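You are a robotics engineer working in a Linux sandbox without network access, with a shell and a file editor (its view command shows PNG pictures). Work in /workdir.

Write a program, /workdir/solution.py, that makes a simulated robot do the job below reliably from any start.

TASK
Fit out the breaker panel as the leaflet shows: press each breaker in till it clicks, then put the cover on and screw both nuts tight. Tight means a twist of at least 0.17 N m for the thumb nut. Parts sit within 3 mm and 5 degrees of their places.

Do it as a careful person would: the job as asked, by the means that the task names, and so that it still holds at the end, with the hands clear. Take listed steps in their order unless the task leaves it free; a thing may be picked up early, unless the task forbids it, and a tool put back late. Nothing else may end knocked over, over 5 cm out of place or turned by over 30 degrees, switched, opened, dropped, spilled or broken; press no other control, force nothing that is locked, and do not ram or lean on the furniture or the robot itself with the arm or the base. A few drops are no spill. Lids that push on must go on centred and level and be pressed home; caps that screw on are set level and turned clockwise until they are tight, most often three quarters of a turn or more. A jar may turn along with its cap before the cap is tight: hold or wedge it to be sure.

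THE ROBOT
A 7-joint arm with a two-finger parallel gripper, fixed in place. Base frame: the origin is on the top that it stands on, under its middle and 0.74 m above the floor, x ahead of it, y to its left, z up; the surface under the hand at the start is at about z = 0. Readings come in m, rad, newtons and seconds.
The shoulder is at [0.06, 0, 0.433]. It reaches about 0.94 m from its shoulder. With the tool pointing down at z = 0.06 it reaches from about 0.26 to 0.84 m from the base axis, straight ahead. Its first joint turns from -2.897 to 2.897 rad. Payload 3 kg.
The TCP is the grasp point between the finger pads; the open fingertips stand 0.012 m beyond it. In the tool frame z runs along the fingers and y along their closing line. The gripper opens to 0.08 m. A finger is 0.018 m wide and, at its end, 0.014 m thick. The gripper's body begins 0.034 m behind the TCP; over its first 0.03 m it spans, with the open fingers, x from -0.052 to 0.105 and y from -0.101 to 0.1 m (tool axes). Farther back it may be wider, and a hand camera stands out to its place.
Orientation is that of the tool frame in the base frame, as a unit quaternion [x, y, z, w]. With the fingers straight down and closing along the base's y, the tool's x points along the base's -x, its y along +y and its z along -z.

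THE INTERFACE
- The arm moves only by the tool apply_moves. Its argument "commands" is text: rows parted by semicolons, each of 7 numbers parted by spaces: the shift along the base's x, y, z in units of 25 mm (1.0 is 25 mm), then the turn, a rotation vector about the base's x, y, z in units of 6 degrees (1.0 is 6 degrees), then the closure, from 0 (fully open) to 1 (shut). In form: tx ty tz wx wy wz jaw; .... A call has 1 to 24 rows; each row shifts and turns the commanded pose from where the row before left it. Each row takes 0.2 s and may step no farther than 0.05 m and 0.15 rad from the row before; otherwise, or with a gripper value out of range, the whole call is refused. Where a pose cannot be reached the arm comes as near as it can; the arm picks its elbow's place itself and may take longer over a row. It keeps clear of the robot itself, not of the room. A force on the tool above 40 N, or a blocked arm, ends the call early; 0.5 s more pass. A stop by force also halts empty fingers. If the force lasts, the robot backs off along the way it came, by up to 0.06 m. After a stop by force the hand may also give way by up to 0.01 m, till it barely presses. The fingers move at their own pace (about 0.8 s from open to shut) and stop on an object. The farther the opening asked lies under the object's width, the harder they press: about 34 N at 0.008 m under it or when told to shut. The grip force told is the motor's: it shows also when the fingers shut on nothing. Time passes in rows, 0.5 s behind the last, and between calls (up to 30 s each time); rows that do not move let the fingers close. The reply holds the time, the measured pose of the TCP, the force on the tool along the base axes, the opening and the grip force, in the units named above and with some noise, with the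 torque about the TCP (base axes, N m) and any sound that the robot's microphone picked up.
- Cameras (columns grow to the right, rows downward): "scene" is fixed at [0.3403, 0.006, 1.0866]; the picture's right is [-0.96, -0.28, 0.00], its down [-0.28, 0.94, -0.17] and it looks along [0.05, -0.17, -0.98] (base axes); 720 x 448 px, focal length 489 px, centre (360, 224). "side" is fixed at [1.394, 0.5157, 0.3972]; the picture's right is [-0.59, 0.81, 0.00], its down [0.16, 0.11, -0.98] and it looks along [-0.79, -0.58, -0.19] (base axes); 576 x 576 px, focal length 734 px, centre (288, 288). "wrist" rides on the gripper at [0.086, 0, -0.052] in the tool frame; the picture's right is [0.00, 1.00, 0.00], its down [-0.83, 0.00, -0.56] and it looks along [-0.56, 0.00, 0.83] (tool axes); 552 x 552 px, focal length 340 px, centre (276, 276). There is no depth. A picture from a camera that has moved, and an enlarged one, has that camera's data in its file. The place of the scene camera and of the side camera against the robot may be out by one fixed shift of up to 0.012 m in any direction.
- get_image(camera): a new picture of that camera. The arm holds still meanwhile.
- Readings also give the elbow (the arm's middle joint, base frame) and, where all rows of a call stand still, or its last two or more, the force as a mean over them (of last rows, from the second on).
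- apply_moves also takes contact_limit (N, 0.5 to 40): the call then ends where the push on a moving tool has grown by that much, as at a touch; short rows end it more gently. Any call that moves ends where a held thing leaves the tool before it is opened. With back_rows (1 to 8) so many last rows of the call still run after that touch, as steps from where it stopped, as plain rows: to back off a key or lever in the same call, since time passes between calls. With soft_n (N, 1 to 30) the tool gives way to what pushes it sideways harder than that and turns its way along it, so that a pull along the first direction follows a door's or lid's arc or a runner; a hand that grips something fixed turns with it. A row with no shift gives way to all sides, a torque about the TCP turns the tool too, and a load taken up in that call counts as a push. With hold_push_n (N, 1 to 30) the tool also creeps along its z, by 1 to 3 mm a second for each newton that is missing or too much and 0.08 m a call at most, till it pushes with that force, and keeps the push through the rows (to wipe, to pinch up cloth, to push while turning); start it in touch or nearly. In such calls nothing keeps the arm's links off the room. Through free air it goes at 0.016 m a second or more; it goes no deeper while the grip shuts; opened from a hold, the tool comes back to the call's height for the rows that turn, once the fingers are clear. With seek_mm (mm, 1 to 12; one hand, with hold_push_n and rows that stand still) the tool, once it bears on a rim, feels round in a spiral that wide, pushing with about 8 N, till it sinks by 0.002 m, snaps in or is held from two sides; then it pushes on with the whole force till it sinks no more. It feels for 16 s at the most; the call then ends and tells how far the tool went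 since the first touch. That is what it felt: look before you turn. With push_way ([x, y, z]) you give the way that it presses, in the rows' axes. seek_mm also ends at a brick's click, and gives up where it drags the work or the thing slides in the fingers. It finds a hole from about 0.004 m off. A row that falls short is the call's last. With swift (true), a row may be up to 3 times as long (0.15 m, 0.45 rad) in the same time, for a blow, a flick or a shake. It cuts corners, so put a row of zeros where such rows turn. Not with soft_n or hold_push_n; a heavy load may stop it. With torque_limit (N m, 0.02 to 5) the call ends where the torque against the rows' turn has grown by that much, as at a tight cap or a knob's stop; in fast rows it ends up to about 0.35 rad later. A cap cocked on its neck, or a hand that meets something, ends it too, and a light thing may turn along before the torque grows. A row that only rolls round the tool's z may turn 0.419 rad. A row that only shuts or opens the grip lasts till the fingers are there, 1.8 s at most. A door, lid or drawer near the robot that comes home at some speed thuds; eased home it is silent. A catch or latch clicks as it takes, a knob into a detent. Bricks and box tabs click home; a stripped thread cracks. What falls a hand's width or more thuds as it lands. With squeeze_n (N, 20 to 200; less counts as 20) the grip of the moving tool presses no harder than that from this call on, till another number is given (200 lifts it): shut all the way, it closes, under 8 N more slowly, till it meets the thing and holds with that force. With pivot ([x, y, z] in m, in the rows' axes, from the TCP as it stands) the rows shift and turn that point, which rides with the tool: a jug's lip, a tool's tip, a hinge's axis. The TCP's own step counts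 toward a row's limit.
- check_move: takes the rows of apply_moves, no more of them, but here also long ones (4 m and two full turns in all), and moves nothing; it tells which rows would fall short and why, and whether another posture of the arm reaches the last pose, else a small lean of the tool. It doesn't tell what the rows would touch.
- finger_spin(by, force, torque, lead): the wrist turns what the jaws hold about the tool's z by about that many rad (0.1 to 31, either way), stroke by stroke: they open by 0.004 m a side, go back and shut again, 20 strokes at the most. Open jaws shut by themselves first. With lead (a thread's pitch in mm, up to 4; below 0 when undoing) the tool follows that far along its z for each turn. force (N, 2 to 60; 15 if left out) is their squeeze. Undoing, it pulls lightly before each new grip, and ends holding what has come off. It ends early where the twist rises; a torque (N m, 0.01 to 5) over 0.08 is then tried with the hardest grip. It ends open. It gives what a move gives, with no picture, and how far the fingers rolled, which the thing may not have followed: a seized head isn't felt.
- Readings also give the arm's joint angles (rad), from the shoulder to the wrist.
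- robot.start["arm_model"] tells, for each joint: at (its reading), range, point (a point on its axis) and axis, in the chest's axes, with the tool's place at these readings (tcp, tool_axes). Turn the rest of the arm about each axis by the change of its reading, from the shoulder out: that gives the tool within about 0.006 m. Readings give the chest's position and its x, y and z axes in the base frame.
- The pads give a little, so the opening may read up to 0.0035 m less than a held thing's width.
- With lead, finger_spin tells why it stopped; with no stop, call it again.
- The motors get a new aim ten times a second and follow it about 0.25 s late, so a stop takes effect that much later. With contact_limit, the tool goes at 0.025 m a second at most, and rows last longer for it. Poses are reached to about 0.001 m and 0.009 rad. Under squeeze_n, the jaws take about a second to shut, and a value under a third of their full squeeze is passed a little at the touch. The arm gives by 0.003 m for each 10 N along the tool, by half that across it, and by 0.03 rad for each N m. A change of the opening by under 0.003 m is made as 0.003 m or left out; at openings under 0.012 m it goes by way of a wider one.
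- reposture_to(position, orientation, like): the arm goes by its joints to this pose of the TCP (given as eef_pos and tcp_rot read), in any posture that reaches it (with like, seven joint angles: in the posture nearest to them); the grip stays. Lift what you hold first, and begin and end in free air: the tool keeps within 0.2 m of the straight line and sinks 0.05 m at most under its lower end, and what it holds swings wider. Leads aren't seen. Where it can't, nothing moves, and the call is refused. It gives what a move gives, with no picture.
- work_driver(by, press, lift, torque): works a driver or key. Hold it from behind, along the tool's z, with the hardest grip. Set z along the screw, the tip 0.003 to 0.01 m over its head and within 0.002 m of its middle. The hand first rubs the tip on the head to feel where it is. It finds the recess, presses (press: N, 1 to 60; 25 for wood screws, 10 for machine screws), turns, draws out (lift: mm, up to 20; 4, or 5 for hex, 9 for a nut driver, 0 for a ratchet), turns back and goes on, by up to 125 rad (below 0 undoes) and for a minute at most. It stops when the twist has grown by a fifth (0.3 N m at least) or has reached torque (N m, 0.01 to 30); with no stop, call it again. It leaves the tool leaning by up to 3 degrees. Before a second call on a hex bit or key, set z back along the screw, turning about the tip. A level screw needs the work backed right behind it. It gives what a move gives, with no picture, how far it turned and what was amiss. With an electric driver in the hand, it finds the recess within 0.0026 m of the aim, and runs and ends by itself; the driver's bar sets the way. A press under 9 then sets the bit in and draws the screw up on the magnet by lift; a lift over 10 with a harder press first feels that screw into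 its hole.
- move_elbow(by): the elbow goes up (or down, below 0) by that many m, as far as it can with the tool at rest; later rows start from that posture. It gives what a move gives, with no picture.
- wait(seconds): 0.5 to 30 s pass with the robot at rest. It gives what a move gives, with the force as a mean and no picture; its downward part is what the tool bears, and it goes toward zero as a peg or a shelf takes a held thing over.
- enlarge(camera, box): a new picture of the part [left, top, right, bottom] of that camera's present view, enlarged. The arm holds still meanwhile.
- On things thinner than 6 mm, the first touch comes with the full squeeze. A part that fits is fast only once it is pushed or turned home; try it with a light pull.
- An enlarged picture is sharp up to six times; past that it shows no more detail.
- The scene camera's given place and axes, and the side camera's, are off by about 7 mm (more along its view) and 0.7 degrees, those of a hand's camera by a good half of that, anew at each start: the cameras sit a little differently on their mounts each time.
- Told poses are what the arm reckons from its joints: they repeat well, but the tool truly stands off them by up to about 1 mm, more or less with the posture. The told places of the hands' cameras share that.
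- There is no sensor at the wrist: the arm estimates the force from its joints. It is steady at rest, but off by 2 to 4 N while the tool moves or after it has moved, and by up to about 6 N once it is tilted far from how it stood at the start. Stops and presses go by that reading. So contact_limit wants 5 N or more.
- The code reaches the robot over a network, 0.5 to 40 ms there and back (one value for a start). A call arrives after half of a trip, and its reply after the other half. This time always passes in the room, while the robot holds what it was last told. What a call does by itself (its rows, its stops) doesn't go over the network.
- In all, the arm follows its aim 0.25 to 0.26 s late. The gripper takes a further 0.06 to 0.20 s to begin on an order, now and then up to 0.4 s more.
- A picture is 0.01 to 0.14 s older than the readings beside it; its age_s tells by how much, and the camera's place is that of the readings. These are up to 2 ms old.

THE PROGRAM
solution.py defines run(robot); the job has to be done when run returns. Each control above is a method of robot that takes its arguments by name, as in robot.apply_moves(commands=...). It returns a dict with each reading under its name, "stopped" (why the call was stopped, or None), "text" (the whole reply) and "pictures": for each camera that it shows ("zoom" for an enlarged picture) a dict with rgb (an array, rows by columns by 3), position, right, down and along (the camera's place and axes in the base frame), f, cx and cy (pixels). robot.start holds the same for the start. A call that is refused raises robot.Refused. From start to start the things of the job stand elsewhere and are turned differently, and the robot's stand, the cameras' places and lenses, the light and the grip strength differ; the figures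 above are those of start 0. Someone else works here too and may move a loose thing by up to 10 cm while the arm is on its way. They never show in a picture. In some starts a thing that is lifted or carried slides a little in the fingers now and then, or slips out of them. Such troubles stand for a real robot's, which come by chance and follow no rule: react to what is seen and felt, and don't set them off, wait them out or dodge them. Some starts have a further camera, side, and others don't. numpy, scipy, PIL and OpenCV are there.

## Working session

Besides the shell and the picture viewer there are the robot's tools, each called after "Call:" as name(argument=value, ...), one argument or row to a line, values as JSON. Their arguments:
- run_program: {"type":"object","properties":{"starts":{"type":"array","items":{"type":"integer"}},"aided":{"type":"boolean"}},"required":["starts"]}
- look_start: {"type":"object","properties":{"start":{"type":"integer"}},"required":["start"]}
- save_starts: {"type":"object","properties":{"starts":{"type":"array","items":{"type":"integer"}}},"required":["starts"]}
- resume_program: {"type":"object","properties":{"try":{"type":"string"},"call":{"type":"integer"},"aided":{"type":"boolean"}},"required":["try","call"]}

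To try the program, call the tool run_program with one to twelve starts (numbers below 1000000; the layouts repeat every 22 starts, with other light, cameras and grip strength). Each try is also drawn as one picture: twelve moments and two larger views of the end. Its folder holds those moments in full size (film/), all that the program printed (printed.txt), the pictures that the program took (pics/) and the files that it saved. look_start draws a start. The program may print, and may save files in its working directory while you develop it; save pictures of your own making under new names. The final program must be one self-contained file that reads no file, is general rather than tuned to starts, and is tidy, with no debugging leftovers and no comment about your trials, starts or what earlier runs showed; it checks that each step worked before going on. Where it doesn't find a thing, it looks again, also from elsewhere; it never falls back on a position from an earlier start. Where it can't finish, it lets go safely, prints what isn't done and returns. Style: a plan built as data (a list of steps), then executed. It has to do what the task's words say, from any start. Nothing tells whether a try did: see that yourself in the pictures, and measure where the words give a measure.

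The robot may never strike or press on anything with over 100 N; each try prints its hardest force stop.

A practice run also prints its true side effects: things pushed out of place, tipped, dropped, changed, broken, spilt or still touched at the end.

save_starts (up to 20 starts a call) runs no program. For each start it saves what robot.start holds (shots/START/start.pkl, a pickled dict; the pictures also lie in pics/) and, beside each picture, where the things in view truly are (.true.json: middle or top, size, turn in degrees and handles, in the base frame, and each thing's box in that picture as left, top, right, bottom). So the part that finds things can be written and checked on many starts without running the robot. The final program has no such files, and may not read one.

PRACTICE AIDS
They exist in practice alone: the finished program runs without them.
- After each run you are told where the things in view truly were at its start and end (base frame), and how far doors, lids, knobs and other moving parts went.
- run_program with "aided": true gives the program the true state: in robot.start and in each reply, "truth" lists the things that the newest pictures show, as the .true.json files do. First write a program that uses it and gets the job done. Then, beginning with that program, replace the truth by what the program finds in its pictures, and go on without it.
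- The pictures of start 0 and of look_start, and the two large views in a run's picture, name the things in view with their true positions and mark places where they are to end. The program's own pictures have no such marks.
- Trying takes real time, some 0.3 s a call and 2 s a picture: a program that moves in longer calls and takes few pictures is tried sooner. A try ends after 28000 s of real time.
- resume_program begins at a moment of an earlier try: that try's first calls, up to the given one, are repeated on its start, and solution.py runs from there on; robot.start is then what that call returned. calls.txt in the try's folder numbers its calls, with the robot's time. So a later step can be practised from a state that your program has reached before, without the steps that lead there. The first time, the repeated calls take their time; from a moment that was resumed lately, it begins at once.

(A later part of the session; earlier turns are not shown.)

```bash
cd /workdir; cat src/k_survey.py src/l_plan.py src/m_carry.py
```

```text
# ---------------------------------------------------------------- getting to know the table

def go_and_look(hand, bench, target, distance, pitches=(17, 34)):
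    """A wrist picture of a point from about that far, or None if the camera can't be brought there."""
    aim = CAMERA[:3, :3] @ unit((0, -0.12, 1))
    tools = np.array([turn(Z, yaw * DEG) @ DOWN @ turn(Y, pitch * DEG) for yaw in range(0, 360, 30) for pitch in pitches])
    eyes = target - distance * tools[:, :3, :3] @ aim
    tools[:, :3, 3] = eyes - tools[:, :3, :3] @ CAMERA[:3, 3]
    obstacles = bench.obstacles()
    joints, strain = hand.arm.postures(tools, obstacles, ROOM)
    cost = strain + 0.3 * np.abs(joints - hand.joints).sum(1) + np.where(hand.clearance(joints, obstacles) > ROOM, 0, np.inf)
    for k, eye in enumerate(eyes):
        cost[k] += 3 * any(hidden(carry(inverse(pose), [target]), carry(inverse(pose), eye), solids)[0]
                           for pose, solids in bench.blinds()[:3])
    if not np.isfinite(cost.min()):
        return None
    hand.travel(joints[cost.argmin()], obstacles)
    return hand.look()


def lookout(hand, bearing):
    """The posture with the hand drawn in and raised, towards a bearing."""
    tool = shift(*hand.arm.points[0][:2]) @ turn(Z, bearing) @ shift(0.33, 0, 0.42) @ DOWN
    return hand.arm.solve(tool, np.r_[bearing, hand.joints[1:6], 0])[0][0]


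def locate_panel(hand):
    """The panel's rough pose, from the fixed cameras or else from the wrist, with the arm at several bearings."""
    found = find_panel(View(hand.robot.start["pictures"]["scene"]))
    fixtures, first = Obstacles([(np.eye(4), FIXTURES)]), hand.joints[0]
    hand.travel(lookout(hand, first), fixtures)
    for bearing in sorted(np.arange(-135, 46, 45) * DEG, key=lambda angle: abs(angle - first)):
        if found.support > 0.68:
            break
        hand.travel(lookout(hand, bearing), fixtures)
        scene = View(hand.robot.get_image(camera="scene")["pictures"]["scene"])
        found = best_fit([found, find_panel(scene), find_panel(hand.look())])
    if found.support < 0.55:
        raise Trouble("the panel was not found")
    return levelled(found.pose)


def spin_over_panel(hand, bench):
    """Pictures from above the panel, with only the last joint turned between them."""
    obstacles = bench.obstacles()
    tools = [bench.panel @ shift(0, -0.015, 0.22) @ turn(Z, yaw) @ DOWN for yaw in np.arange(4) * np.pi / 2]
    joints, strain = hand.arm.postures(tools, obstacles)
    if not np.isfinite(strain.min()):
        raise Trouble("the panel is out of reach")
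    views = []
    for spin in np.linspace(hand.arm.high[6] - 0.4, hand.arm.low[6] + 0.4, 4):
        hand.travel(np.r_[joints[strain.argmin(), :6], spin], obstacles)
        views.append(hand.look())
    return views


def meet_panel(hand, bench):
    """Find the panel with the wrist camera and calibrate that on it; gives the pictures."""
    for distance in (0.4, 0.33, 0.46):
        view = go_and_look(hand, bench, bench.panel[:3, 3], distance)
        found = find_panel(view) if view else Fit(bench.panel)
        dbg('far look', found.support, mm(inverse(bench.panel) @ found.pose))
        if found.support > 0.6:
            bench.panel = levelled(found.pose)
            views = [view, *spin_over_panel(hand, bench)]
            mount, panel, agreeing = calibrate(views, bench.panel)
            if agreeing >= 3:
                hand.mount, bench.panel = mount, panel
                return views
    raise Trouble("the pictures of the panel disagree")


def observe(hand, bench, view=None):
    """Take a wrist picture, unless one is given, and bring the bench up to date from it."""
    view = view or hand.look()
    bench.take_in(view, lambda point, size: hand.zoom(view, point, size))
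    return view


def survey(hand, bench):
    """Find the panel, calibrate the wrist camera on it, and find the leaflet and the loose parts."""
    bench.panel = locate_panel(hand)
    views = meet_panel(hand, bench)
    bench.cast = colour_cast(views, bench.panel)
    for x, y in ((0, 0.13), (0.25, -0.02), (0.02, -0.2), (-0.24, -0.15), (-0.22, 0.08)):
        view = go_and_look(hand, bench, carry(bench.panel, (x, y, 0)), 0.36)
        if view:
            views.append(view)
            if bench.leaflet is None:
                found = find_leaflet(views, bench.panel)
                bench.leaflet = found.pose if found.support > 0.5 else None
            observe(hand, bench, view)
    hand.mount, bench.panel, agreeing = calibrate(views, bench.panel)
    dbg('calibrated', agreeing, mm(hand.mount), mm(bench.panel))
    hunt(hand, bench, bench.panel[:3, 3], lambda: not bench.missing())
    bench.footing += [part.middle[:2] for part in bench.parts] + list(carry(bench.panel, corners(PANEL.hull[4]))[:, :2])
    dbg('missing', bench.missing())


def hunt(hand, bench, around, enough):
    """Look the table over, beginning near a point, until enough has been found."""
    spots = carry(bench.panel, [(x, y, 0) for x in (-0.33, -0.18, 0, 0.18) for y in (-0.32, -0.15, 0, 0.13)])
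    for spot in [around, *sorted(spots, key=lambda spot: np.linalg.norm(spot - around))]:
        if enough():
            return
        view = go_and_look(hand, bench, spot, 0.28)
        if view:
            observe(hand, bench, view)


def look_again(hand, bench, part):
    """Look from elsewhere for a part that was not where it should be, and forget it if it does not show."""
    since, place = bench.pictures, part.middle
    for distance in (0.24, 0.34):
        view = go_and_look(hand, bench, place, distance)
        if view:
            observe(hand, bench, view)
        if part.seen > since or part not in bench.parts:
            break
    else:
        bench.parts.remove(part)
    hunt(hand, bench, place, lambda: part.kind not in bench.missing())


# ---------------------------------------------------------------- choosing grips and places

LIFT = 50 * MM


@dataclass
class Hold:
    """A grip on a part at some pose, with the posture that reaches it."""
    grip: Grip
    pose: np.ndarray
    cost: float
    joints: np.ndarray = None
    roll: float = 0.0      # of the closing line against the part, which comes into line as the fingers shut

    @property
    def tool(self):
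        return self.pose @ self.grip.pose @ turn(X, self.roll) if self.roll else self.pose @ self.grip.pose


@dataclass
class Manner:
    """How freely the fingers go round a part."""
    play: float
    margin: float
    rolls: tuple = (0.0,)


EASY = Manner(14 * MM, 2.5 * MM)
MANNERS = [EASY, Manner(7 * MM, 0.8 * MM), Manner(14 * MM, 1.5 * MM, (-10 * DEG, -5 * DEG, 5 * DEG, 10 * DEG))]


def one_for_each_direction(holds):
    best = {}
    for hold in sorted(holds, key=lambda hold: hold.cost):
        best.setdefault((hold.grip.width, hold.roll, *hold.grip.pose[:3, 1:3].round(2).flat), hold)
    return list(best.values())


def fitting_grips(kind):
    """The grips in which a part goes into its place."""
    if kind == "cover":
        return [hold.grip for hold in one_for_each_direction(Hold(grip, np.eye(4), grip.cost) for grip in grips(kind))
                if hold.tool[2, 2] < -0.8]
    if kind == "nut":
        return [grip for grip in grips(kind) if grip.pose[2, 2] < -0.999]
    return [Grip(shift(z=SHOULDER_Z + TIP + 2.5 * MM) @ turn(Z, yaw) @ DOWN, 44 * MM, cost)
            for yaw, cost in ((np.pi, 0), (0, 0.5))]


def standing_grips(choice, rest):
    """Those of the grips in which a part can be set down in this way of lying."""
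    return [grip for grip in choice if rest[2, :3] @ grip.pose[:3, 2] < -0.3 and lowest(rest @ grip.pose, grip.hand)[0] > 2.5 * MM]


@cache
def turning_grips(kind, way):
    return standing_grips(grips(kind), rests(kind)[way])


def righting_grips(kind, rest):
    """The best grips that take a breaker from this way of lying and can stand it upright."""
    best = {}
    for grip in sorted(standing_grips(turning_grips(kind, 0), rest), key=lambda grip: grip.cost + 2 * grip.pose[2, 2]):
        if grip.width < 70 * MM and rest[2, :3] @ grip.pose[:3, 2] < -0.6:
            best.setdefault(tuple(np.sign(grip.pose[:3, 1].round(1))), grip)
    return list(best.values())


def lowest(tools, solids):
    points = np.concatenate([corners(solid) for solid in solids])
    tools = np.reshape(tools, (-1, 4, 4))
    return (tools[:, 2, :3] @ points.T).min(1) + tools[:, 2, 3]


def with_room(holds, obstacles, level, margin=EASY.margin):
    """The holds that leave the hand clear, there and on its ways in and out, dearer the tighter they are."""
    clear = []
    for opening in {(hold.grip.width, hold.grip.play) for hold in holds}:
        group = [hold for hold in holds if (hold.grip.width, hold.grip.play) == opening]
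        hand, tools = group[0].grip.hand, np.array([hold.tool for hold in group])
        height = lowest(tools, hand) - level
        room = np.where((height > 2.2 * MM) & (tools[:, 2, 2] < -0.3), FAR, 0)
        for before, after, spare in ((np.eye(4), np.eye(4), 0), (np.eye(4), shift(z=-HOVER), 2 * margin),
                                     (np.eye(4), shift(z=-HOVER / 3), 0), (shift(z=LIFT), np.eye(4), margin)):
            some = room > margin
            room[some] = np.minimum(room[some], obstacles.clearance(before @ tools[some] @ after, hand) - spare)
        clear += [replace(hold, cost=hold.cost + 2 * ramp(-gap, -12 * MM, 0) ** 2 + 0.5 * ramp(-low, -5 * MM, -2 * MM))
                  for hold, gap, low in zip(group, room, height) if gap > margin]
    return sorted(clear, key=lambda hold: hold.cost)


def in_reach(arm, holds, obstacles):
    """The holds that the arm reaches, with their postures, dearer the more awkward those are."""
    if not holds:
        return []
    tools = np.array([hold.tool for hold in holds])
    joints, strain = arm.postures(tools, obstacles, onward=(tools @ shift(z=-HOVER), shift(z=LIFT) @ tools))
    return sorted((replace(hold, cost=hold.cost + extra, joints=posture)
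                   for hold, posture, extra in zip(holds, joints, strain) if np.isfinite(extra)), key=lambda hold: hold.cost)


def holds_on(arm, bench, part, choice, manner):
    """How the part can be taken where it lies: the best hold for each direction of the hand."""
    holds = [Hold(replace(grip, play=manner.play), part.pose, grip.cost + 10 * abs(roll), roll=roll)
             for grip in choice for roll in manner.rolls
             if part.pose[2, :3] @ grip.pose[:3, 2] < -0.55 and not (roll and grip.width + manner.play > FULL_GAP)]
    spare = arm.spare_reach(np.reshape([hold.tool for hold in holds], (-1, 4, 4)))
    holds = [replace(hold, cost=hold.cost + 2 * ramp(-reach, -20 * MM, 0)) for hold, reach in zip(holds, spare) if reach > 2.5 * MM]
    holds = with_room(holds, bench.obstacles(part, table=False), bench.level, manner.margin)
    return in_reach(arm, one_for_each_direction(holds), bench.obstacles(part))


def grips_for_seat(arm, bench, kind, seat):
    """The fitting grips in which the arm reaches this seat, dearer the more awkward they are there."""
    if kind == "nut":
        return fitting_grips(kind)
    obstacles = bench.obstacles(*bench.loose(kind))
    holds = [Hold(grip, bench.panel @ seat, grip.cost) for grip in fitting_grips(kind)]
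    holds = [hold for hold in holds if obstacles.clearance(hold.tool, hold.grip.hand)[0] > 1.5 * MM]
    return [replace(hold.grip, cost=hold.cost) for hold in in_reach(arm, holds, obstacles)]


def free_spots(arm, bench, part, shun=None):
    """Roomy places on the table, apart from each other, that the arm reaches with ease."""
    grid = carry(bench.panel, [(x, y, 0.012) for x in np.arange(-0.36, 0.3, 0.015) for y in np.arange(-0.33, 0.2, 0.015)])
    grid = grid[Delaunay(bench.footing).find_simplex(grid[:, :2]) >= 0]
    obstacles = bench.obstacles(part, table=False)
    room = np.minimum(*(obstacles.distances(grid + rise * Z).min(1) for rise in (0, 0.04)))
    radius = np.linalg.norm(grid[:, :2] - arm.points[0][:2], axis=1)
    cost = 40 * np.maximum(0.14 - room, 0) + 10 * np.maximum(np.abs(radius - 0.5) - 0.08, 0)
    cost += np.linalg.norm(grid - part.middle, axis=1)
    cost[room < (0.04 if part.kind == "nut" else 0.062)] = np.inf
    if shun is not None:
        cost[np.linalg.norm(grid - shun, axis=1) < 0.17] = np.inf
    spots = []
    while len(spots) < 8 and np.isfinite(cost.min()):
        spots.append((shift(*grid[cost.argmin(), :2], bench.level), cost.min()))
        cost[np.linalg.norm(grid - grid[cost.argmin()], axis=1) < 0.05] = np.inf
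    return spots


def best_set_down(arm, bench, part, picks, rest, onward, shun=None):
    """The best pair of holds that puts the part down in that rest where one of the onward grips can take it."""
    things, obstacles = bench.obstacles(part, table=False), bench.obstacles(part)
    picks = [pick for pick in picks if standing_grips([pick.grip], rest)][:6]
    if not picks:
        return None
    poses = [(spot @ turn(Z, yaw * DEG) @ rest, cost) for spot, cost in free_spots(arm, bench, part, shun) for yaw in range(0, 360, 20)]
    takes = with_room([Hold(grip, pose, cost + grip.cost) for pose, cost in poses for grip in onward], things, bench.level)
    takes = list({id(hold.pose): hold for hold in reversed(in_reach(arm, takes[:160], obstacles))}.values())
    pick_of = {id(pick.grip): pick for pick in picks}
    puts = with_room([Hold(pick.grip, take.pose, pick.cost + take.cost + 0.5 * apart(pick.pose, take.pose)[1])
                      for pick in picks for take in takes], things, bench.level)
    for first in range(0, min(len(puts), 450), 150):
        reached = in_reach(arm, puts[first:first + 150], obstacles)
        if reached:
            put = min(reached, key=lambda put: put.cost + 0.15 * np.abs(put.joints - pick_of[id(put.grip)].joints).sum())
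            return pick_of[id(put.grip)], put
    return None


def plan_shift(arm, bench, part, onward, manner, upright, shun=None):
    """A pick and a set-down, either upright for one of the onward grips or lying where it can be stood up; or None."""
    ways = rests(part.kind)
    for way in [0] if upright else sorted(range(1, len(ways)), key=lambda way: -ways[way][2, :3] @ part.pose[2, :3])[:3]:
        picks = holds_on(arm, bench, part, turning_grips(part.kind, way), manner)
        plan = best_set_down(arm, bench, part, picks, ways[way], righting_grips(part.kind, ways[way]) if way else onward, shun)
        if plan:
            return plan
    return None


def next_move(arm, bench, parts, choice):
    """The part to take next and its hold; with a set-down, if it has to be shifted or is a neighbour in the way."""
    for manner in MANNERS:
        for part in parts:
            holds = holds_on(arm, bench, part, choice, manner) if part.pose[2, 2] > 0.9 else []
            if holds:
                return part, holds[0], None
        for upright, part in product((True, False), parts):
            plan = part.kind != "cover" and plan_shift(arm, bench, part, choice, manner, upright)
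            if plan:
                return part, *plan
    pairs = [(np.linalg.norm(other.middle - part.middle), other, part.middle) for part in parts for other in bench.parts
             if other not in parts and not other.fitted and other.kind != "cover"]
    for manner, (distance, other, place), upright in product(MANNERS, sorted(pairs, key=lambda pair: pair[0]), (True, False)):
        plan = distance < 0.15 and plan_shift(arm, bench, other, fitting_grips(other.kind), manner, upright, place)
        if plan:
            return other, *plan
    return None


# ---------------------------------------------------------------- taking and setting down

def posture_near(hand, tool, joints):
    return hand.arm.solve(tool, joints, 30, 0)[0][0]


def regard_load(hand):
    """Look at what is held and bring its place in the fingers up to date."""
    view, load = hand.look(), hand.load
    views, shape = [view.within(hand.pose)], load.part.shape
    # The flat cover tells little of its tilt, so that is kept unless the cover has clearly slid.
    deep, tilt = (0.6 * MM, 0.4 * DEG) if load.part.kind == "cover" else (5 * MM, 2 * DEG)
    found = fit(views, shape, load.pose, np.array([4 * MM, 1 * MM, deep, tilt, tilt, 1.5 * DEG]), reach=1.7 * MM)
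    if found.support < 0.85:
        slack = np.array([8 * MM, 1 * MM, 8 * MM, 1.5 * DEG, 8 * DEG, 1.5 * DEG])
        slid = best_fit(fit(views, shape, shift(x * MM, 0, z * MM) @ turn(Y, angle * DEG) @ load.pose, slack, reach=3 * MM)
                        for x, z in ((0, 0), (0, 4), (0, 8), (0, -3), (4, 1), (-4, 1)) for angle in (-16, -7, 0, 7, 16))
        dbg('  slid?', found.support, slid.support, mm(slid.pose @ inverse(load.pose))) if slid.support > found.support + 0.08 else None
        found = slid if slid.support > found.support + 0.08 else found
    dbg('  in hand v', _count[0], found.support, found.points, mm(found.pose @ inverse(load.pose)), 'gap', hand.gap, hand.force)
    if found.support < 0.45:
        raise Trouble(f"the {load.part.kind} part can't be made out between the fingers")
    load.pose = found.pose
    return view


def pick(hand, bench, part, hold):
    """Take and lift the part, unless a look from close by shows that the hold no longer suits."""
    grip = hold.grip
    dbg('pick', part.kind, 'w', grip.width, 'lean', np.arccos(min(1, -hold.tool[2, 2])) / DEG, 'cost', hold.cost, 'play', grip.play, 'roll', hold.roll, 'at', part.middle)
    hand.open(grip.opening)
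    hand.travel(posture_near(hand, hold.tool @ shift(z=-HOVER), hold.joints), bench.obstacles())
    observe(hand, bench)
    dbg('  hover v', _count[0], part.seen == bench.pictures, part.quality, mm(inverse(hold.pose) @ part.pose))
    if part.seen < bench.pictures:
        look_again(hand, bench, part)
        return False
    tool = replace(hold, pose=part.pose).tool
    if not near(part.pose, hold.pose, 4 * MM, 5 * DEG) or bench.obstacles(part, table=False).clearance(tool, grip.hand)[0] < 0:
        return False
    hand.move(tool @ shift(z=-HOVER))
    if hand.move(tool, 5 * MM, contact_limit=10):
        hand.move(tool @ shift(z=-HOVER))
        raise Trouble(f"the hand met something on its way to the {part.kind} part")
    hand.shut()
    dbg('  shut', hand.gap, hand.reply['gripper_force'], hand.force, mm(inverse(tool) @ hand.pose))
    if abs(hand.gap + 1 * MM - grip.width) > 3 * MM:
        hand.open(grip.opening)
        hand.move(tool @ shift(z=-HOVER))
        raise Trouble(f"the fingers did not close on the {part.kind} part")
    hand.load = Load(part, inverse(grip.pose), Hold(grip, part.pose, hold.cost, hand.joints))
    if part.kind == "cover" and not bench.cover_rest:
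        bench.cover_rest = [(part.pose, [COVER_REST])]
    if hand.move(shift(z=LIFT) @ tool, stride=8 * MM):
        raise Trouble(f"the {part.kind} part does not come up")
    regard_load(hand)
    return True


def let_go(hand):
    load = hand.load
    hand.ease()
    load.part.pose = hand.pose @ load.pose
    hand.open(load.taken.grip.opening)


def put(hand, bench, hold):
    """Set the held part down."""
    part = hand.load.part
    hand.travel(posture_near(hand, shift(z=LIFT) @ hold.tool, hold.joints), bench.obstacles(part))
    with suppress(Trouble):
        regard_load(hand)
    tool = hold.pose @ inverse(hand.load.pose)
    hand.move(shift(z=LIFT) @ tool)
    if hand.lower(shift(z=5 * MM) @ tool, 4 * MM) > 6 * MM:
        raise Trouble(f"something is in the way of setting the {part.kind} part down")
    hand.move(shift(z=-2.5 * MM) @ tool, 1.5 * MM, contact_limit=5)
    dbg('  put', (hand.pose - tool)[:3, 3] / MM, hand.force)
    let_go(hand)
    part.pose = hold.pose
    hand.move(hand.pose @ shift(z=-HOVER))
    observe(hand, bench)
    dbg('  stands v', _count[0], part.seen == bench.pictures, part.quality, mm(inverse(hold.pose) @ part.pose))


def put_back(hand, bench):
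    """Set the held part on a free spot if it can stand there in this grip, or else where it came from."""
    part, taken = hand.load.part, hand.load.taken
    plan = part.kind != "cover" and best_set_down(hand.arm, bench, part, [taken], rests(part.kind)[0], fitting_grips(part.kind))
    put(hand, bench, plan[1] if plan else taken)


def fetch(hand, bench, kind, seat):
    """Get a part of this kind into the hand, held so that it can go into its seat."""
    choice, place = grips_for_seat(hand.arm, bench, kind, seat), carry(bench.panel, seat[:3, 3])
    dbg('grips for seat', [round(grip.cost, 2) for grip in choice[:6]], len(choice))
    if not choice:
        raise Trouble("its place is out of reach")
    for _ in range(12):
        hunt(hand, bench, place, lambda: bench.loose(kind))
        parts = sorted(bench.loose(kind), key=lambda part: np.linalg.norm(part.middle - place))
        if not parts:
            raise Trouble(f"no loose {kind} part was found")
        move = next_move(hand.arm, bench, parts, choice)
        if move is None:
            look_again(hand, bench, parts[0])
            raise Trouble(f"no grip on the {kind} part is within reach")
        part, hold, set_down = move
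        if pick(hand, bench, part, hold):
            if set_down is None:
                return part
            put(hand, bench, set_down)
    raise Trouble(f"the {kind} part could not be taken up")
```

```bash
cd /workdir; cat src/n_fit.py src/z_run.py; cat dev/rec.py dev/build.py dev/resume.py dev/sumlog.py
```

```text
# ---------------------------------------------------------------- fitting the parts

TWIST = 0.32      # N m asked of a thumb nut; it counts as tight from about half of that


def go_over(hand, bench, seats, held, rise):
    """Bring the tool, which holds a part at that pose, over the seat that suits the arm best; gives that seat."""
    obstacles = bench.obstacles(hand.load and hand.load.part)
    tools = np.array([bench.panel @ seat @ inverse(held) for seat in seats])
    joints, strain = hand.arm.postures(tools, obstacles, onward=[shift(z=rise) @ tools])
    best = np.argmin(strain + 0.2 * np.abs(joints[:, 6] - hand.joints[6]))
    if not np.isfinite(strain[best]):
        raise Trouble("its place is out of reach in this grip")
    hand.travel(posture_near(hand, shift(z=rise) @ tools[best], joints[best]), obstacles)
    return seats[best]


def line_up(hand, bench, seat, rise):
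    """Bring the held part over its seat, by a fresh picture of it and the panel; gives the tool's pose at the seat."""
    view, part = regard_load(hand), hand.load.part
    blinds = [*bench.blinds(part)[2:], (hand.pose @ hand.load.pose, part.shape.solids)]
    found = search([view], PANEL, bench.panel, leeway(1.5 * MM, 0.3 * DEG, 1 * MM), blinds, (2,))
    dbg('  panel', found.support, found.points, mm(inverse(bench.panel) @ found.pose))
    if found.support > 0.8 and found.points > 150:
        bench.panel = found.pose
    tool = bench.panel @ seat @ inverse(hand.load.pose)
    if hand.lower(shift(z=rise) @ tool, 5 * MM) > 3 * MM:
        raise Trouble(f"the {part.kind} part met something over its place")
    return tool


def height_over(hand, tool):
    return hand.pose[2, 3] - tool[2, 3]


def confirm(hand, bench, part, seat):
    """Rise with open fingers and make sure, from there or from farther off, that the part sits in its place."""
    goal, outline = bench.panel @ seat, corners([np.min(part.shape.hull, (0, 1)), np.max(part.shape.hull, (0, 1))])
    slack = leeway(3 * MM, 1e-3, 5 * MM) if part.kind == "nut" else leeway(3 * MM, 3 * DEG, 5 * MM, 3 * DEG)
    part.pose, part.fitted = goal, True
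    hand.move(shift(z=HOVER) @ hand.pose, contact_limit=10)
    for look in (hand.look, lambda: go_and_look(hand, bench, part.middle, 0.2) or hand.look()):
        found = search([look()], part.shape, goal, slack, bench.blinds(part), (4,))
        dbg('after', part.kind, 'v', _count[0], found.support, found.points, mm(inverse(goal) @ found.pose))
        if found.support > 0.5 and np.linalg.norm(carry(found.pose, outline) - carry(goal, outline), axis=1).max() < 3 * MM:
            return
    part.pose, part.fitted = found.pose, False
    raise Trouble("it does not sit in its place")


def press_in(hand, bench, seat):
    """Lower the held breaker beside its neighbour and press it onto its stab; tells whether it clicked."""
    clicks = hand.clicks
    tool = line_up(hand, bench, seat @ shift(1.2 * MM * (seat[0, 3] < 3 * PITCH)), 80 * MM)
    if hand.lower(shift(z=16 * MM) @ tool, 5 * MM) > 3 * MM:
        return False
    tool = line_up(hand, bench, seat, 13 * MM)
    hand.move(shift(z=-1 * MM) @ tool, 3 * MM, contact_limit=8)
    dbg('  touch', height_over(hand, tool) / MM, hand.force)
    for _ in range(14):
        if hand.clicks > clicks or height_over(hand, tool) > 4 * MM and hand.force[2] > 10:
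            break
        if hand.send([np.r_[-1.5 * MM * Z, 0, 0, 0], np.zeros(6)]):
            break
    dbg('  pressed', hand.clicks > clicks, height_over(hand, tool) / MM, hand.force)
    return hand.clicks > clicks


def fit_breaker(hand, bench, colour, seat):
    if bench.fitted_in(seat):
        return
    part = fetch(hand, bench, colour, seat)
    go_over(hand, bench, [seat], hand.load.pose, 95 * MM)
    for aside in (0, 0.6 * MM, -0.6 * MM):
        if press_in(hand, bench, seat @ shift(aside)):
            let_go(hand)
            return confirm(hand, bench, part, seat)
        hand.move(shift(z=80 * MM) @ bench.panel @ seat @ inverse(hand.load.pose), 8 * MM)
    raise Trouble("the breaker did not click in")


def fit_cover(hand, bench, seat):
    """Lower the cover over the studs and the breakers onto the rim, a little to one side wherever it catches."""
    if bench.fitted_in(seat):
        return
    part = fetch(hand, bench, "cover", seat)
    go_over(hand, bench, [seat], hand.load.pose, 50 * MM)
    line_up(hand, bench, seat, 26 * MM)
    for x, y in ((0, 0), (0, 0), (0, 1), (1, 0), (-1, 0), (0, -1), (1, 1), (-1, 1), (1, -1), (-1, -1)):
        tool = line_up(hand, bench, seat @ shift(x * MM, y * MM), 17 * MM)
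        hand.move(shift(z=8 * MM) @ tool, 1 * MM, contact_limit=5)
        dbg('  lowered', x, y, height_over(hand, tool) / MM, hand.force)
        if height_over(hand, tool) < 9.7 * MM:
            hand.lower(shift(z=-2 * MM) @ tool, 1.5 * MM)
            dbg('  laid', height_over(hand, tool) / MM, hand.force)
            if height_over(hand, tool) < 3 * MM:
                let_go(hand)
                return confirm(hand, bench, part, seat)
        hand.move(shift(z=20 * MM - height_over(hand, tool)) @ hand.pose, 3 * MM)
    raise Trouble("the cover did not come down onto the rim")


def all_round(seat):
    return [seat @ turn(Z, yaw * DEG) for yaw in range(0, 360, 30)]


def start_nut(hand, bench, seat):
    """Set a nut on the tip of its stud, and keep hold of it."""
    nut = fetch(hand, bench, "nut", seat)
    seat = go_over(hand, bench, all_round(seat), hand.load.pose, 50 * MM)
    line_up(hand, bench, seat, 20 * MM)
    for _ in range(3):
        tool = line_up(hand, bench, seat, 15 * MM)
        hand.move(shift(z=-2 * MM) @ tool, 1.5 * MM, contact_limit=5)
        dbg('  nut touch', height_over(hand, tool) / MM, hand.force, mm(inverse(tool) @ hand.pose))
        if height_over(hand, tool) > 9 * MM:
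            hand.send([np.zeros(6)] * 3, hold_push_n=6, seek_mm=3)
            dbg('  nut sought', height_over(hand, tool) / MM, hand.force, mm(inverse(tool) @ hand.pose))
        if height_over(hand, tool) < 9 * MM:
            nut.pose, nut.fitted, hand.load = bench.panel @ seat, True, None
            return nut
        hand.move(shift(z=10 * MM) @ hand.pose, 3 * MM)
    raise Trouble("the nut does not go onto its stud")


def spin(hand, **options):
    """Turn a nut clockwise; tells whether its twist rose to the torque asked."""
    stopped = hand.note(hand.robot.finger_spin(lead=1, **options))
    hand.closure = 1 - hand.gap / FULL_GAP
    return "twist" in (stopped or "")


def close_in(hand, stud):
    """Set the open fingers square round the nut on a stud; gives the nut's height on it, or None if it isn't seen."""
    height = np.clip(height_over(hand, stud) - NUT_GRIP, 0, 5 * MM)
    found = search([hand.look()], NUT, stud @ shift(z=height), leeway(1 * MM, 1e-3, 6 * MM), (), (3,))
    dbg('  nut at', _count[0], found.support, mm(inverse(stud) @ found.pose))
    if found.support < 0.6 or np.linalg.norm((found.pose - stud)[:2, 3]) > 3 * MM:
        return None
    hand.lower(flat(*found.pose[:2, 3], heading(-hand.pose[:3, 0]), found.pose[2, 3] + NUT_GRIP) @ DOWN, 4 * MM)
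    return found.pose[2, 3] - stud[2, 3]


def fit_nut(hand, bench, seat):
    """Run a nut down its stud and twist it tight."""
    nut = bench.fitted_in(seat)
    if nut:
        hand.open(2 * NUT_RADIUS + 12 * MM)
        go_over(hand, bench, all_round(seat), inverse(shift(z=NUT_GRIP) @ DOWN), 55 * MM)
        if close_in(hand, bench.panel @ seat) is None:
            raise Dropped(nut)
    nut = nut or start_nut(hand, bench, seat)
    for _ in range(9):
        stiff = spin(hand, by=12, force=20, torque=0.1)
        height = close_in(hand, bench.panel @ seat)
        if height is None:
            raise Trouble("the nut is not seen on its stud")
        if (stiff or height < 0.8 * MM) and spin(hand, by=3, force=60, torque=TWIST):
            if height > 1.5 * MM:
                raise Trouble("the nut jams before it is down")
            return confirm(hand, bench, nut, seat)
    raise Trouble("the nut does not get tight")


# ---------------------------------------------------------------- the plan

@dataclass
class Step:
    name: str
    action: callable
    details: tuple = ()


def slots(*numbers):
    """The seat of a breaker in these slots, in the panel's frame."""
    return shift((np.mean(numbers) - 4.5) * PITCH, 0, TRAY_Z)


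def stud_foot(side):
    return shift(*np.array(STUDS[side]) * MM, RIM_Z + PLATE)


PLAN = [
    Step("finding the panel and the parts", survey),
    Step("the red breaker in slots 1 and 2", fit_breaker, ("red", slots(1, 2))),
    Step("the green breaker in slot 3", fit_breaker, ("green", slots(3))),
    Step("the blue breaker in slot 4", fit_breaker, ("blue", slots(4))),
    Step("the green breaker in slot 5", fit_breaker, ("green", slots(5))),
    Step("the yellow breaker in slots 6 and 7", fit_breaker, ("yellow", slots(6, 7))),
    Step("the blue breaker in slot 8", fit_breaker, ("blue", slots(8))),
    Step("the cover", fit_cover, (shift(z=RIM_Z),)),
    Step("the front nut", fit_nut, (stud_foot("front"),)),
    Step("the back nut", fit_nut, (stud_foot("back"),)),
]
ATTEMPTS = 8      # for each step


def withdraw(hand, bench):
    """Rise clear of the panel and the parts."""
    hand.send([np.zeros(6)])
    if hand.pose[2, 3] < bench.level + 0.13:
        hand.move(shift(z=min(0.1, bench.level + 0.17 - hand.pose[2, 3])) @ hand.pose, 5 * MM, contact_limit=12)


def recover(hand, bench, trouble):
    """Get clear, put down what is held, and look for what has fallen."""
    fallen = trouble.part if isinstance(trouble, Dropped) else None
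    if fallen in bench.parts:
        bench.parts.remove(fallen)
    withdraw(hand, bench)
    if hand.load:
        put_back(hand, bench)
    if fallen:
        hunt(hand, bench, fallen.middle * [1, 1, 0], lambda: fallen.kind not in bench.missing())


def carry_out(hand, bench, step):
    """Do one step, starting it afresh after each trouble; tells whether it is done."""
    trouble = None
    for _ in range(ATTEMPTS):
        try:
            if trouble:
                recover(hand, bench, trouble)
            step.action(hand, bench, *step.details)
            return True
        except Exception as error:
            print(f"Trouble with {step.name}: {error}.")
            dbg('!', __import__('traceback').format_exc()) if not isinstance(error, Trouble) else None
            trouble = error
    return False


def leave(hand, bench):
    """Leave nothing in the fingers, and the hand clear of the work."""
    with suppress(Exception):
        recover(hand, bench, None)
    with suppress(Exception):
        if hand.load:
            hand.lower(shift(z=-hand.pose[2, 3]) @ hand.pose, 2 * MM)
            let_go(hand)
    with suppress(Exception):
        withdraw(hand, bench)


def run(robot):
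    hand, bench, to_do = Hand(robot), Bench(), list(PLAN)
    while to_do and carry_out(hand, bench, to_do[0]):
        to_do.pop(0)
    leave(hand, bench)
    print(f"Not done: {', '.join(step.name for step in to_do)}." if to_do else "Done: the panel is fitted out.")
import pickle, time
np.set_printoptions(precision=4,suppress=True,linewidth=200)
_view=Hand.view
_count=[0]
def _rec_view(self,picture):
    v=_view(self,picture)
    _count[0]+=1; v.number=_count[0]
    pickle.dump(dict(picture=dict(picture),pose=self.pose,gap=self.gap,bias=self.bias,mount=self.mount,joints=self.joints,truth=getattr(self,'_truth',None),load=self.load and (self.load.pose,self.load.part.kind,self.load.taken.grip.width),bench=getattr(self,'_bench',None) and (self._bench.panel,self._bench.leaflet,[(p.kind,p.pose,p.fitted) for p in self._bench.parts])),open('v%03d.pkl'%_count[0],'wb'))
    return v
Hand.view=_rec_view
class _Spy:
    def __init__(s,robot,hand): s._r=robot; s._h=hand
    def __getattr__(s,n):
        a=getattr(s._r,n)
        if n in('start','Refused'): return a
        def f(**k):
            r=a(**k)
            if 'truth' in r and n in('get_image','enlarge'): s._h._truth=r['truth']
            t=r.get('text','')
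            extra=[l for l in t.split('\n') if not l.startswith(('time:','eef_pos','tcp_rot','ft_force','moment','finger_gap','gripper_force','joint angles','elbow','chest','joints allow','mean force','stops so far')) and l.strip()]
            if n not in('get_image','enlarge','check_move') and (extra or r.get('stopped')): print('   [%s t=%.1f]'%(n,r.get('time',0)),' | '.join(extra),'STOPPED' if r.get('stopped') else '',r.get('ft_force'))
            return r
        return f
_init=Hand.__init__
def _rec_init(self,robot):
    _init(self,robot); self.robot=_Spy(robot,self); globals()['HAND']=self
Hand.__init__=_rec_init
_binit=Bench.__init__
def _rec_binit(self):
    _binit(self)
    if 'HAND' in globals(): HAND._bench=self
Bench.__init__=_rec_binit
_print=print
def print(*a,**k):
    with open('log.txt','a') as f: _print('[%6.1f]'%(HAND.reply['time'] if 'HAND' in globals() else 0),*a,file=f)
    if a and isinstance(a[0],str) and a[0].startswith(('Not done','Done','!','Trouble')): _print(*a)
def mm(p): return (np.r_[p[:3,3]*1000,rotation_vector(p[:3,:3])/DEG]).round(2)
def dbg(*a): print(*[round(float(x),3) if isinstance(x,(float,np.floating)) else x for x in a])
import sys,glob,re
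src=''.join(open(f).read() for f in sorted(glob.glob('/workdir/src/*.py')))
if len(sys.argv)>1:
    src+='\n\n'+open('/workdir/dev/rec.py').read()
    for f in sys.argv[1:]:
        if f!='rec': src+='\n\n'+open(f).read()
else:
    src=''.join(l for l in src.splitlines(True) if not l.lstrip().startswith('dbg('))
open('/workdir/solution.py','w').write(src.rstrip()+'\n')
compile(src,'solution.py','exec')
import glob as _glob
def resumed(robot,run,s,n=None):
    class R:
        start=pickle.load(open(f'/workdir/shots/{s}/start.pkl','rb'))
        def __getattr__(self,k): return getattr(robot,k)
    hand=Hand(R()); F=sorted(_glob.glob(f'/workdir/runs/{run}/v*.pkl')); d=pickle.load(open(F[-1 if n is None else n-1],'rb'))
    hand.mount=d['mount']; hand.bias=d['bias']; hand.note(robot.wait(seconds=0.5)); hand.closure=1-hand.gap/FULL_GAP
    b=Bench(); b.panel=d['bench'][0]; b.leaflet=d['bench'][1]; b.parts=[Part(k,p,fitted=f) for k,p,f in d['bench'][2]]
    for p in b.parts:
        if p.kind in POLES and abs(p.pose[2,3]-b.level-TRAY_Z)<.002 and np.abs(carry(inverse(b.panel),p.pose[:3,3]))[1]<.003: p.fitted=True
    V=[]
    for f in F[:4]:
        x=pickle.load(open(f,'rb')); v=View(x['picture']); v.pose=x['bias']@v.told@d['mount']; V.append(v)
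    b.cast=colour_cast(V,b.panel)
    for f in F[:24]:
        x=pickle.load(open(f,'rb'))
        if x['bench']: b.footing+=[p[:2,3] for k,p,_ in x['bench'][2]]
    b.footing+=list(carry(b.panel,corners(PANEL.hull[4]))[:,:2])
    return hand,b
import sys,re,glob
for r in sorted(glob.glob('/workdir/runs/%s_*'%sys.argv[1]),key=lambda r:int(r.split('start')[1])):
    L=open(r+'/log.txt').read().splitlines(); print('==',r.split('/')[-1],len([l for l in L if '] pick' in l]),'picks')
    for l in L:
        show=any(k in l for k in('Trouble','Not done','slid?','limit at 40','out of reach','heard: ','sought','Refused','blocked','left the tool')) and not ('heard: snap ' in l and '|' not in l)
        if 'hover v' in l and ('False' in l): show=True
        if 'stands v' in l and ('False' in l): show=True
        if 'missing' in l and '[]' not in l: show=True
        m=re.search(r'in hand v \d+ (\S+) \d+ \[([^\]]*)\]',l)
        if m:
            a=[abs(float(x)) for x in m[2].split()]
            if float(m[1])<.62 or max(a[:3])>1.6 or max(a[3:])>1.6: show=True
        m=re.search(r'after \w+ v \d+ (\S+) \d+ \[([^\]]*)\]',l)
        if m:
            a=[abs(float(x)) for x in m[2].split()]
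            if float(m[1])<.65 or max(a[:3])>1.3 or max(a[3:])>1.3: show=True
        m=re.search(r'(nut touch|  touch|laid) (\S+)',l)
        if m and float(m[2])>{'nut touch':7,'  touch':3,'laid':1.5}[m[1]]: show=True
        if show: print(l[:int(sys.argv[2]) if len(sys.argv)>2 else 190])
```

```bash
cd /workdir; python3 dev/sumlog.py 025 170 | sed -n 1,400p | awk '/== 025_start1 /,/== 025_start2 /' | head -60; cat dev/lib.py; cat dev/w.py
```

```text
== 025_start1 17 picks
[  89.5]   slid? 0.699 0.836 [ 0.01  0.03 -0.34 -0.3  -0.61 -0.3 ]
[ 195.5]   slid? 0.692 0.891 [-0.2  -0.14 -0.36 -0.01 -0.65 -0.43]
[ 247.4]   in hand v 40 0.932 146 [-3.65  0.32  1.77  0.07 -0.19  0.22] gap 0.043 [ 0.4 -2.  -0.5]
[ 255.8]   in hand v 41 1.0 143 [ 2.56 -0.51 -2.27 -0.1  -0.32 -0.29] gap 0.043 [ 0.7 -0.1 -1.1]
[ 282.5]   in hand v 44 0.824 287 [-0.69 -0.2  -1.71  0.04 -0.33 -0.21] gap 0.043 [-0.5  0.1 -1.3]
[ 329.0]   slid? 0.617 0.703 [-1.38 -0.07  1.57 -0.6  -0.36 -0.03]
[ 366.9]   in hand v 54 0.931 145 [-1.76 -0.21  1.17 -0.26  0.25 -0.3 ] gap 0.043 [-1.2 -2.  -0.4]
[ 447.8]   in hand v 63 0.762 444 [-0.55 -0.3  -1.65  0.34  0.12  0.1 ] gap 0.065 [ 0.5 -1.4 -2.4]
[ 485.4] Refused [ 1.068  0.822 -0.073  1.915  2.248 -0.213 -1.599] [ 0.817   0.5738 -0.0666  2.1259  1.8466  0.5798 -0.4813] [0.4638 0.4233 0.1456] [0.04 0.04]
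[ 496.5]   slid? 0.8 0.988 [-0.29 -0.09 -0.02  0.22  1.47 -0.02]
[ 525.0]   slid? 0.677 0.805 [-1.37  0.04 -0.11  0.05 -0.45  0.17]
[ 607.2]   slid? 0.752 0.97 [-0.48 -0.44 -0.95 -0.42 -0.42 -0.3 ]
[ 651.2]   in hand v 86 0.595 288 [ 0.05 -0.11 -0.04 -0.14  0.03 -0.11] gap 0.043 [ 1.5 -1.2 -0.2]
[ 688.5] Refused [ 0.148  0.482  0.396  2.414  2.07  -0.202 -2.077] [ 0.1681  0.4279  0.2951  2.3155  1.2154  0.2182 -2.249 ] [0.5468 0.2203 0.1719] [0.04 0.04]
[ 736.1]   nut touch 10.32 [ 0.2 -1.7  0.3] [  0.08  -0.   -10.32   0.06  -0.09  -0.27]
[ 745.4]   nut sought 5.72 [ 0.  -2.1  0. ] [-1.49  0.64 -5.71  0.41 -0.16  0.09]
[ 930.2] Trouble with the back nut: no grip on the nut part is within reach.
[ 932.5] Trouble with the back nut: no grip on the nut part is within reach.
[ 934.8] Trouble with the back nut: no grip on the nut part is within reach.
[ 937.1] Trouble with the back nut: no grip on the nut part is within reach.
[ 939.4] Trouble with the back nut: no grip on the nut part is within reach.
[ 941.5] Trouble with the back nut: no grip on the nut part is within reach.
[ 943.7] Trouble with the back nut: no grip on the nut part is within reach.
[ 945.9] Trouble with the back nut: no grip on the nut part is within reach.
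[ 947.6] Not done: the back nut.
== 025_start2 27 picks
import glob,pickle,json,os,time
import numpy as np
np.set_printoptions(precision=3,suppress=True,linewidth=200)
exec(compile(''.join(open(f).read() for f in sorted(glob.glob('/workdir/src/*.py'))),'/workdir/dev/_all.py','exec'))
open('/workdir/dev/_all.py','w').write(''.join(open(f).read() for f in sorted(glob.glob('/workdir/src/*.py'))))
def start(s): return pickle.load(open(f'/workdir/shots/{s}/start.pkl','rb'))
def truth(s):
    th={}
    for f in glob.glob(f'/workdir/shots/{s}/pics/*.true.json'):
        for t in json.load(open(f))['things']: th.setdefault((t['name'],tuple(t['centre'])),t)
    return list(th.values())
def overlay(view,items,im=None,scale=1):
    if im is None: im=cv2.resize(view.rgb[...,::-1].copy(),None,fx=scale,fy=scale,interpolation=cv2.INTER_CUBIC)
    for shape,pose in items:
        m=match_edges(view,shape,pose,2,())
        if not m: continue
        u=view.project(carry(pose,m[0]))
        for p,q,w in zip(u,m[1],m[3]):
            c=(0,255,0) if w>0.3 and np.linalg.norm(p-q)<1 else (255,0,255)
            cv2.rectangle(im,(int(p[0]*scale),int(p[1]*scale)),(int(p[0]*scale),int(p[1]*scale)+1),c,-1)
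    return im
def load(run,n):
    d=pickle.load(open(f'{run}/v{n:03d}.pkl','rb')); return d
def mkview(d,mount=None):
    v=View(d['picture']); v.told=d.get('bias',np.eye(4))@v.told; v.pose=v.told@(d['mount'] if mount is None else mount)
    v.blinds=[(d['pose'],[solid+[[-1.5*MM],[1.5*MM]] for solid in fingers(d['gap'])])]
    return v
def views_of(run): return [pickle.load(open(f,'rb')) for f in sorted(glob.glob(run+'/v*.pkl'))]
SURV={int(r.split('start')[1]):r for r in sorted(glob.glob('/workdir/runs/00[89]_start*'))}
def six(m): return np.r_[m[:3,3]*1000,rotation_vector(m[:3,:3])*1000]
def mm(p): return (np.r_[p[:3,3]*1000,rotation_vector(p[:3,:3])/DEG]).round(2)
def dbg(*a): print(*[round(float(x),3) if isinstance(x,(float,np.floating)) else x for x in a])
def bench_of(d):
    b=Bench(); b.panel=d['bench'][0]; b.leaflet=d['bench'][1]; b.parts=[Part(k,p,fitted=f) for k,p,f in d['bench'][2]]; return b
exec(open('/workdir/dev/lib.py').read())
import sys
W=pickle.load(open('dev/worlds.pkl','rb'))
def lean(h): return np.degrees(np.arccos(min(1,-h.tool[2,2])))
def kind_of(step): return step.details[0] if len(step.details)==2 else 'cover' if step.action is fit_cover else 'nut'
def world(s,upto):
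    pan,leaf,parts=W[s]; b=Bench(); b.panel=pan; b.leaflet=leaf; b.parts=[Part(k,p) for k,p in parts]; arm=Arm(start(s))
    b.footing+=[p.middle[:2] for p in b.parts]+list(carry(pan,corners(PANEL.hull[4]))[:,:2])
    for step in PLAN[1:upto]:
        L=b.loose(kind_of(step))
        if L: L[0].pose=pan@step.details[-1]; L[0].fitted=True
    return arm,b,b.loose(kind_of(PLAN[upto]))[0]
def plot(b,extra=(),name='v/a.png',pts=()):
    im=np.full((700,900,3),255,np.uint8); back=inverse(b.panel)
    def px(p): q=carry(back,p); return np.c_[450+q[...,0]*1000,330-q[...,1]*1000].astype(np.int32)
    for pose,solids,c in [(np.eye(4),FIXTURES[2:4],(90,90,90)),(b.panel,PANEL.hull,(0,0,0)),(b.leaflet,LEAFLET.solids,(200,150,0))]+[(p.pose,p.shape.hull,dict(red=(0,0,255),green=(0,160,0),blue=(255,0,0),yellow=(0,200,220),nut=(0,120,200),cover=(128,128,128))[p.kind]) for p in b.parts]+list(extra):
        for s in solids: cv2.polylines(im,[cv2.convexHull(px(carry(pose,corners(s))))],True,c,1)
    for r in (.3,.5,.7,.85): cv2.circle(im,tuple(int(x) for x in px(np.array([[.06,0,0]]))[0]),int(r*1000),(220,220,220),1)
    for p in pts: cv2.circle(im,tuple(int(x) for x in px(np.array([p]))[0]),3,(255,0,255),-1)
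    return im
```

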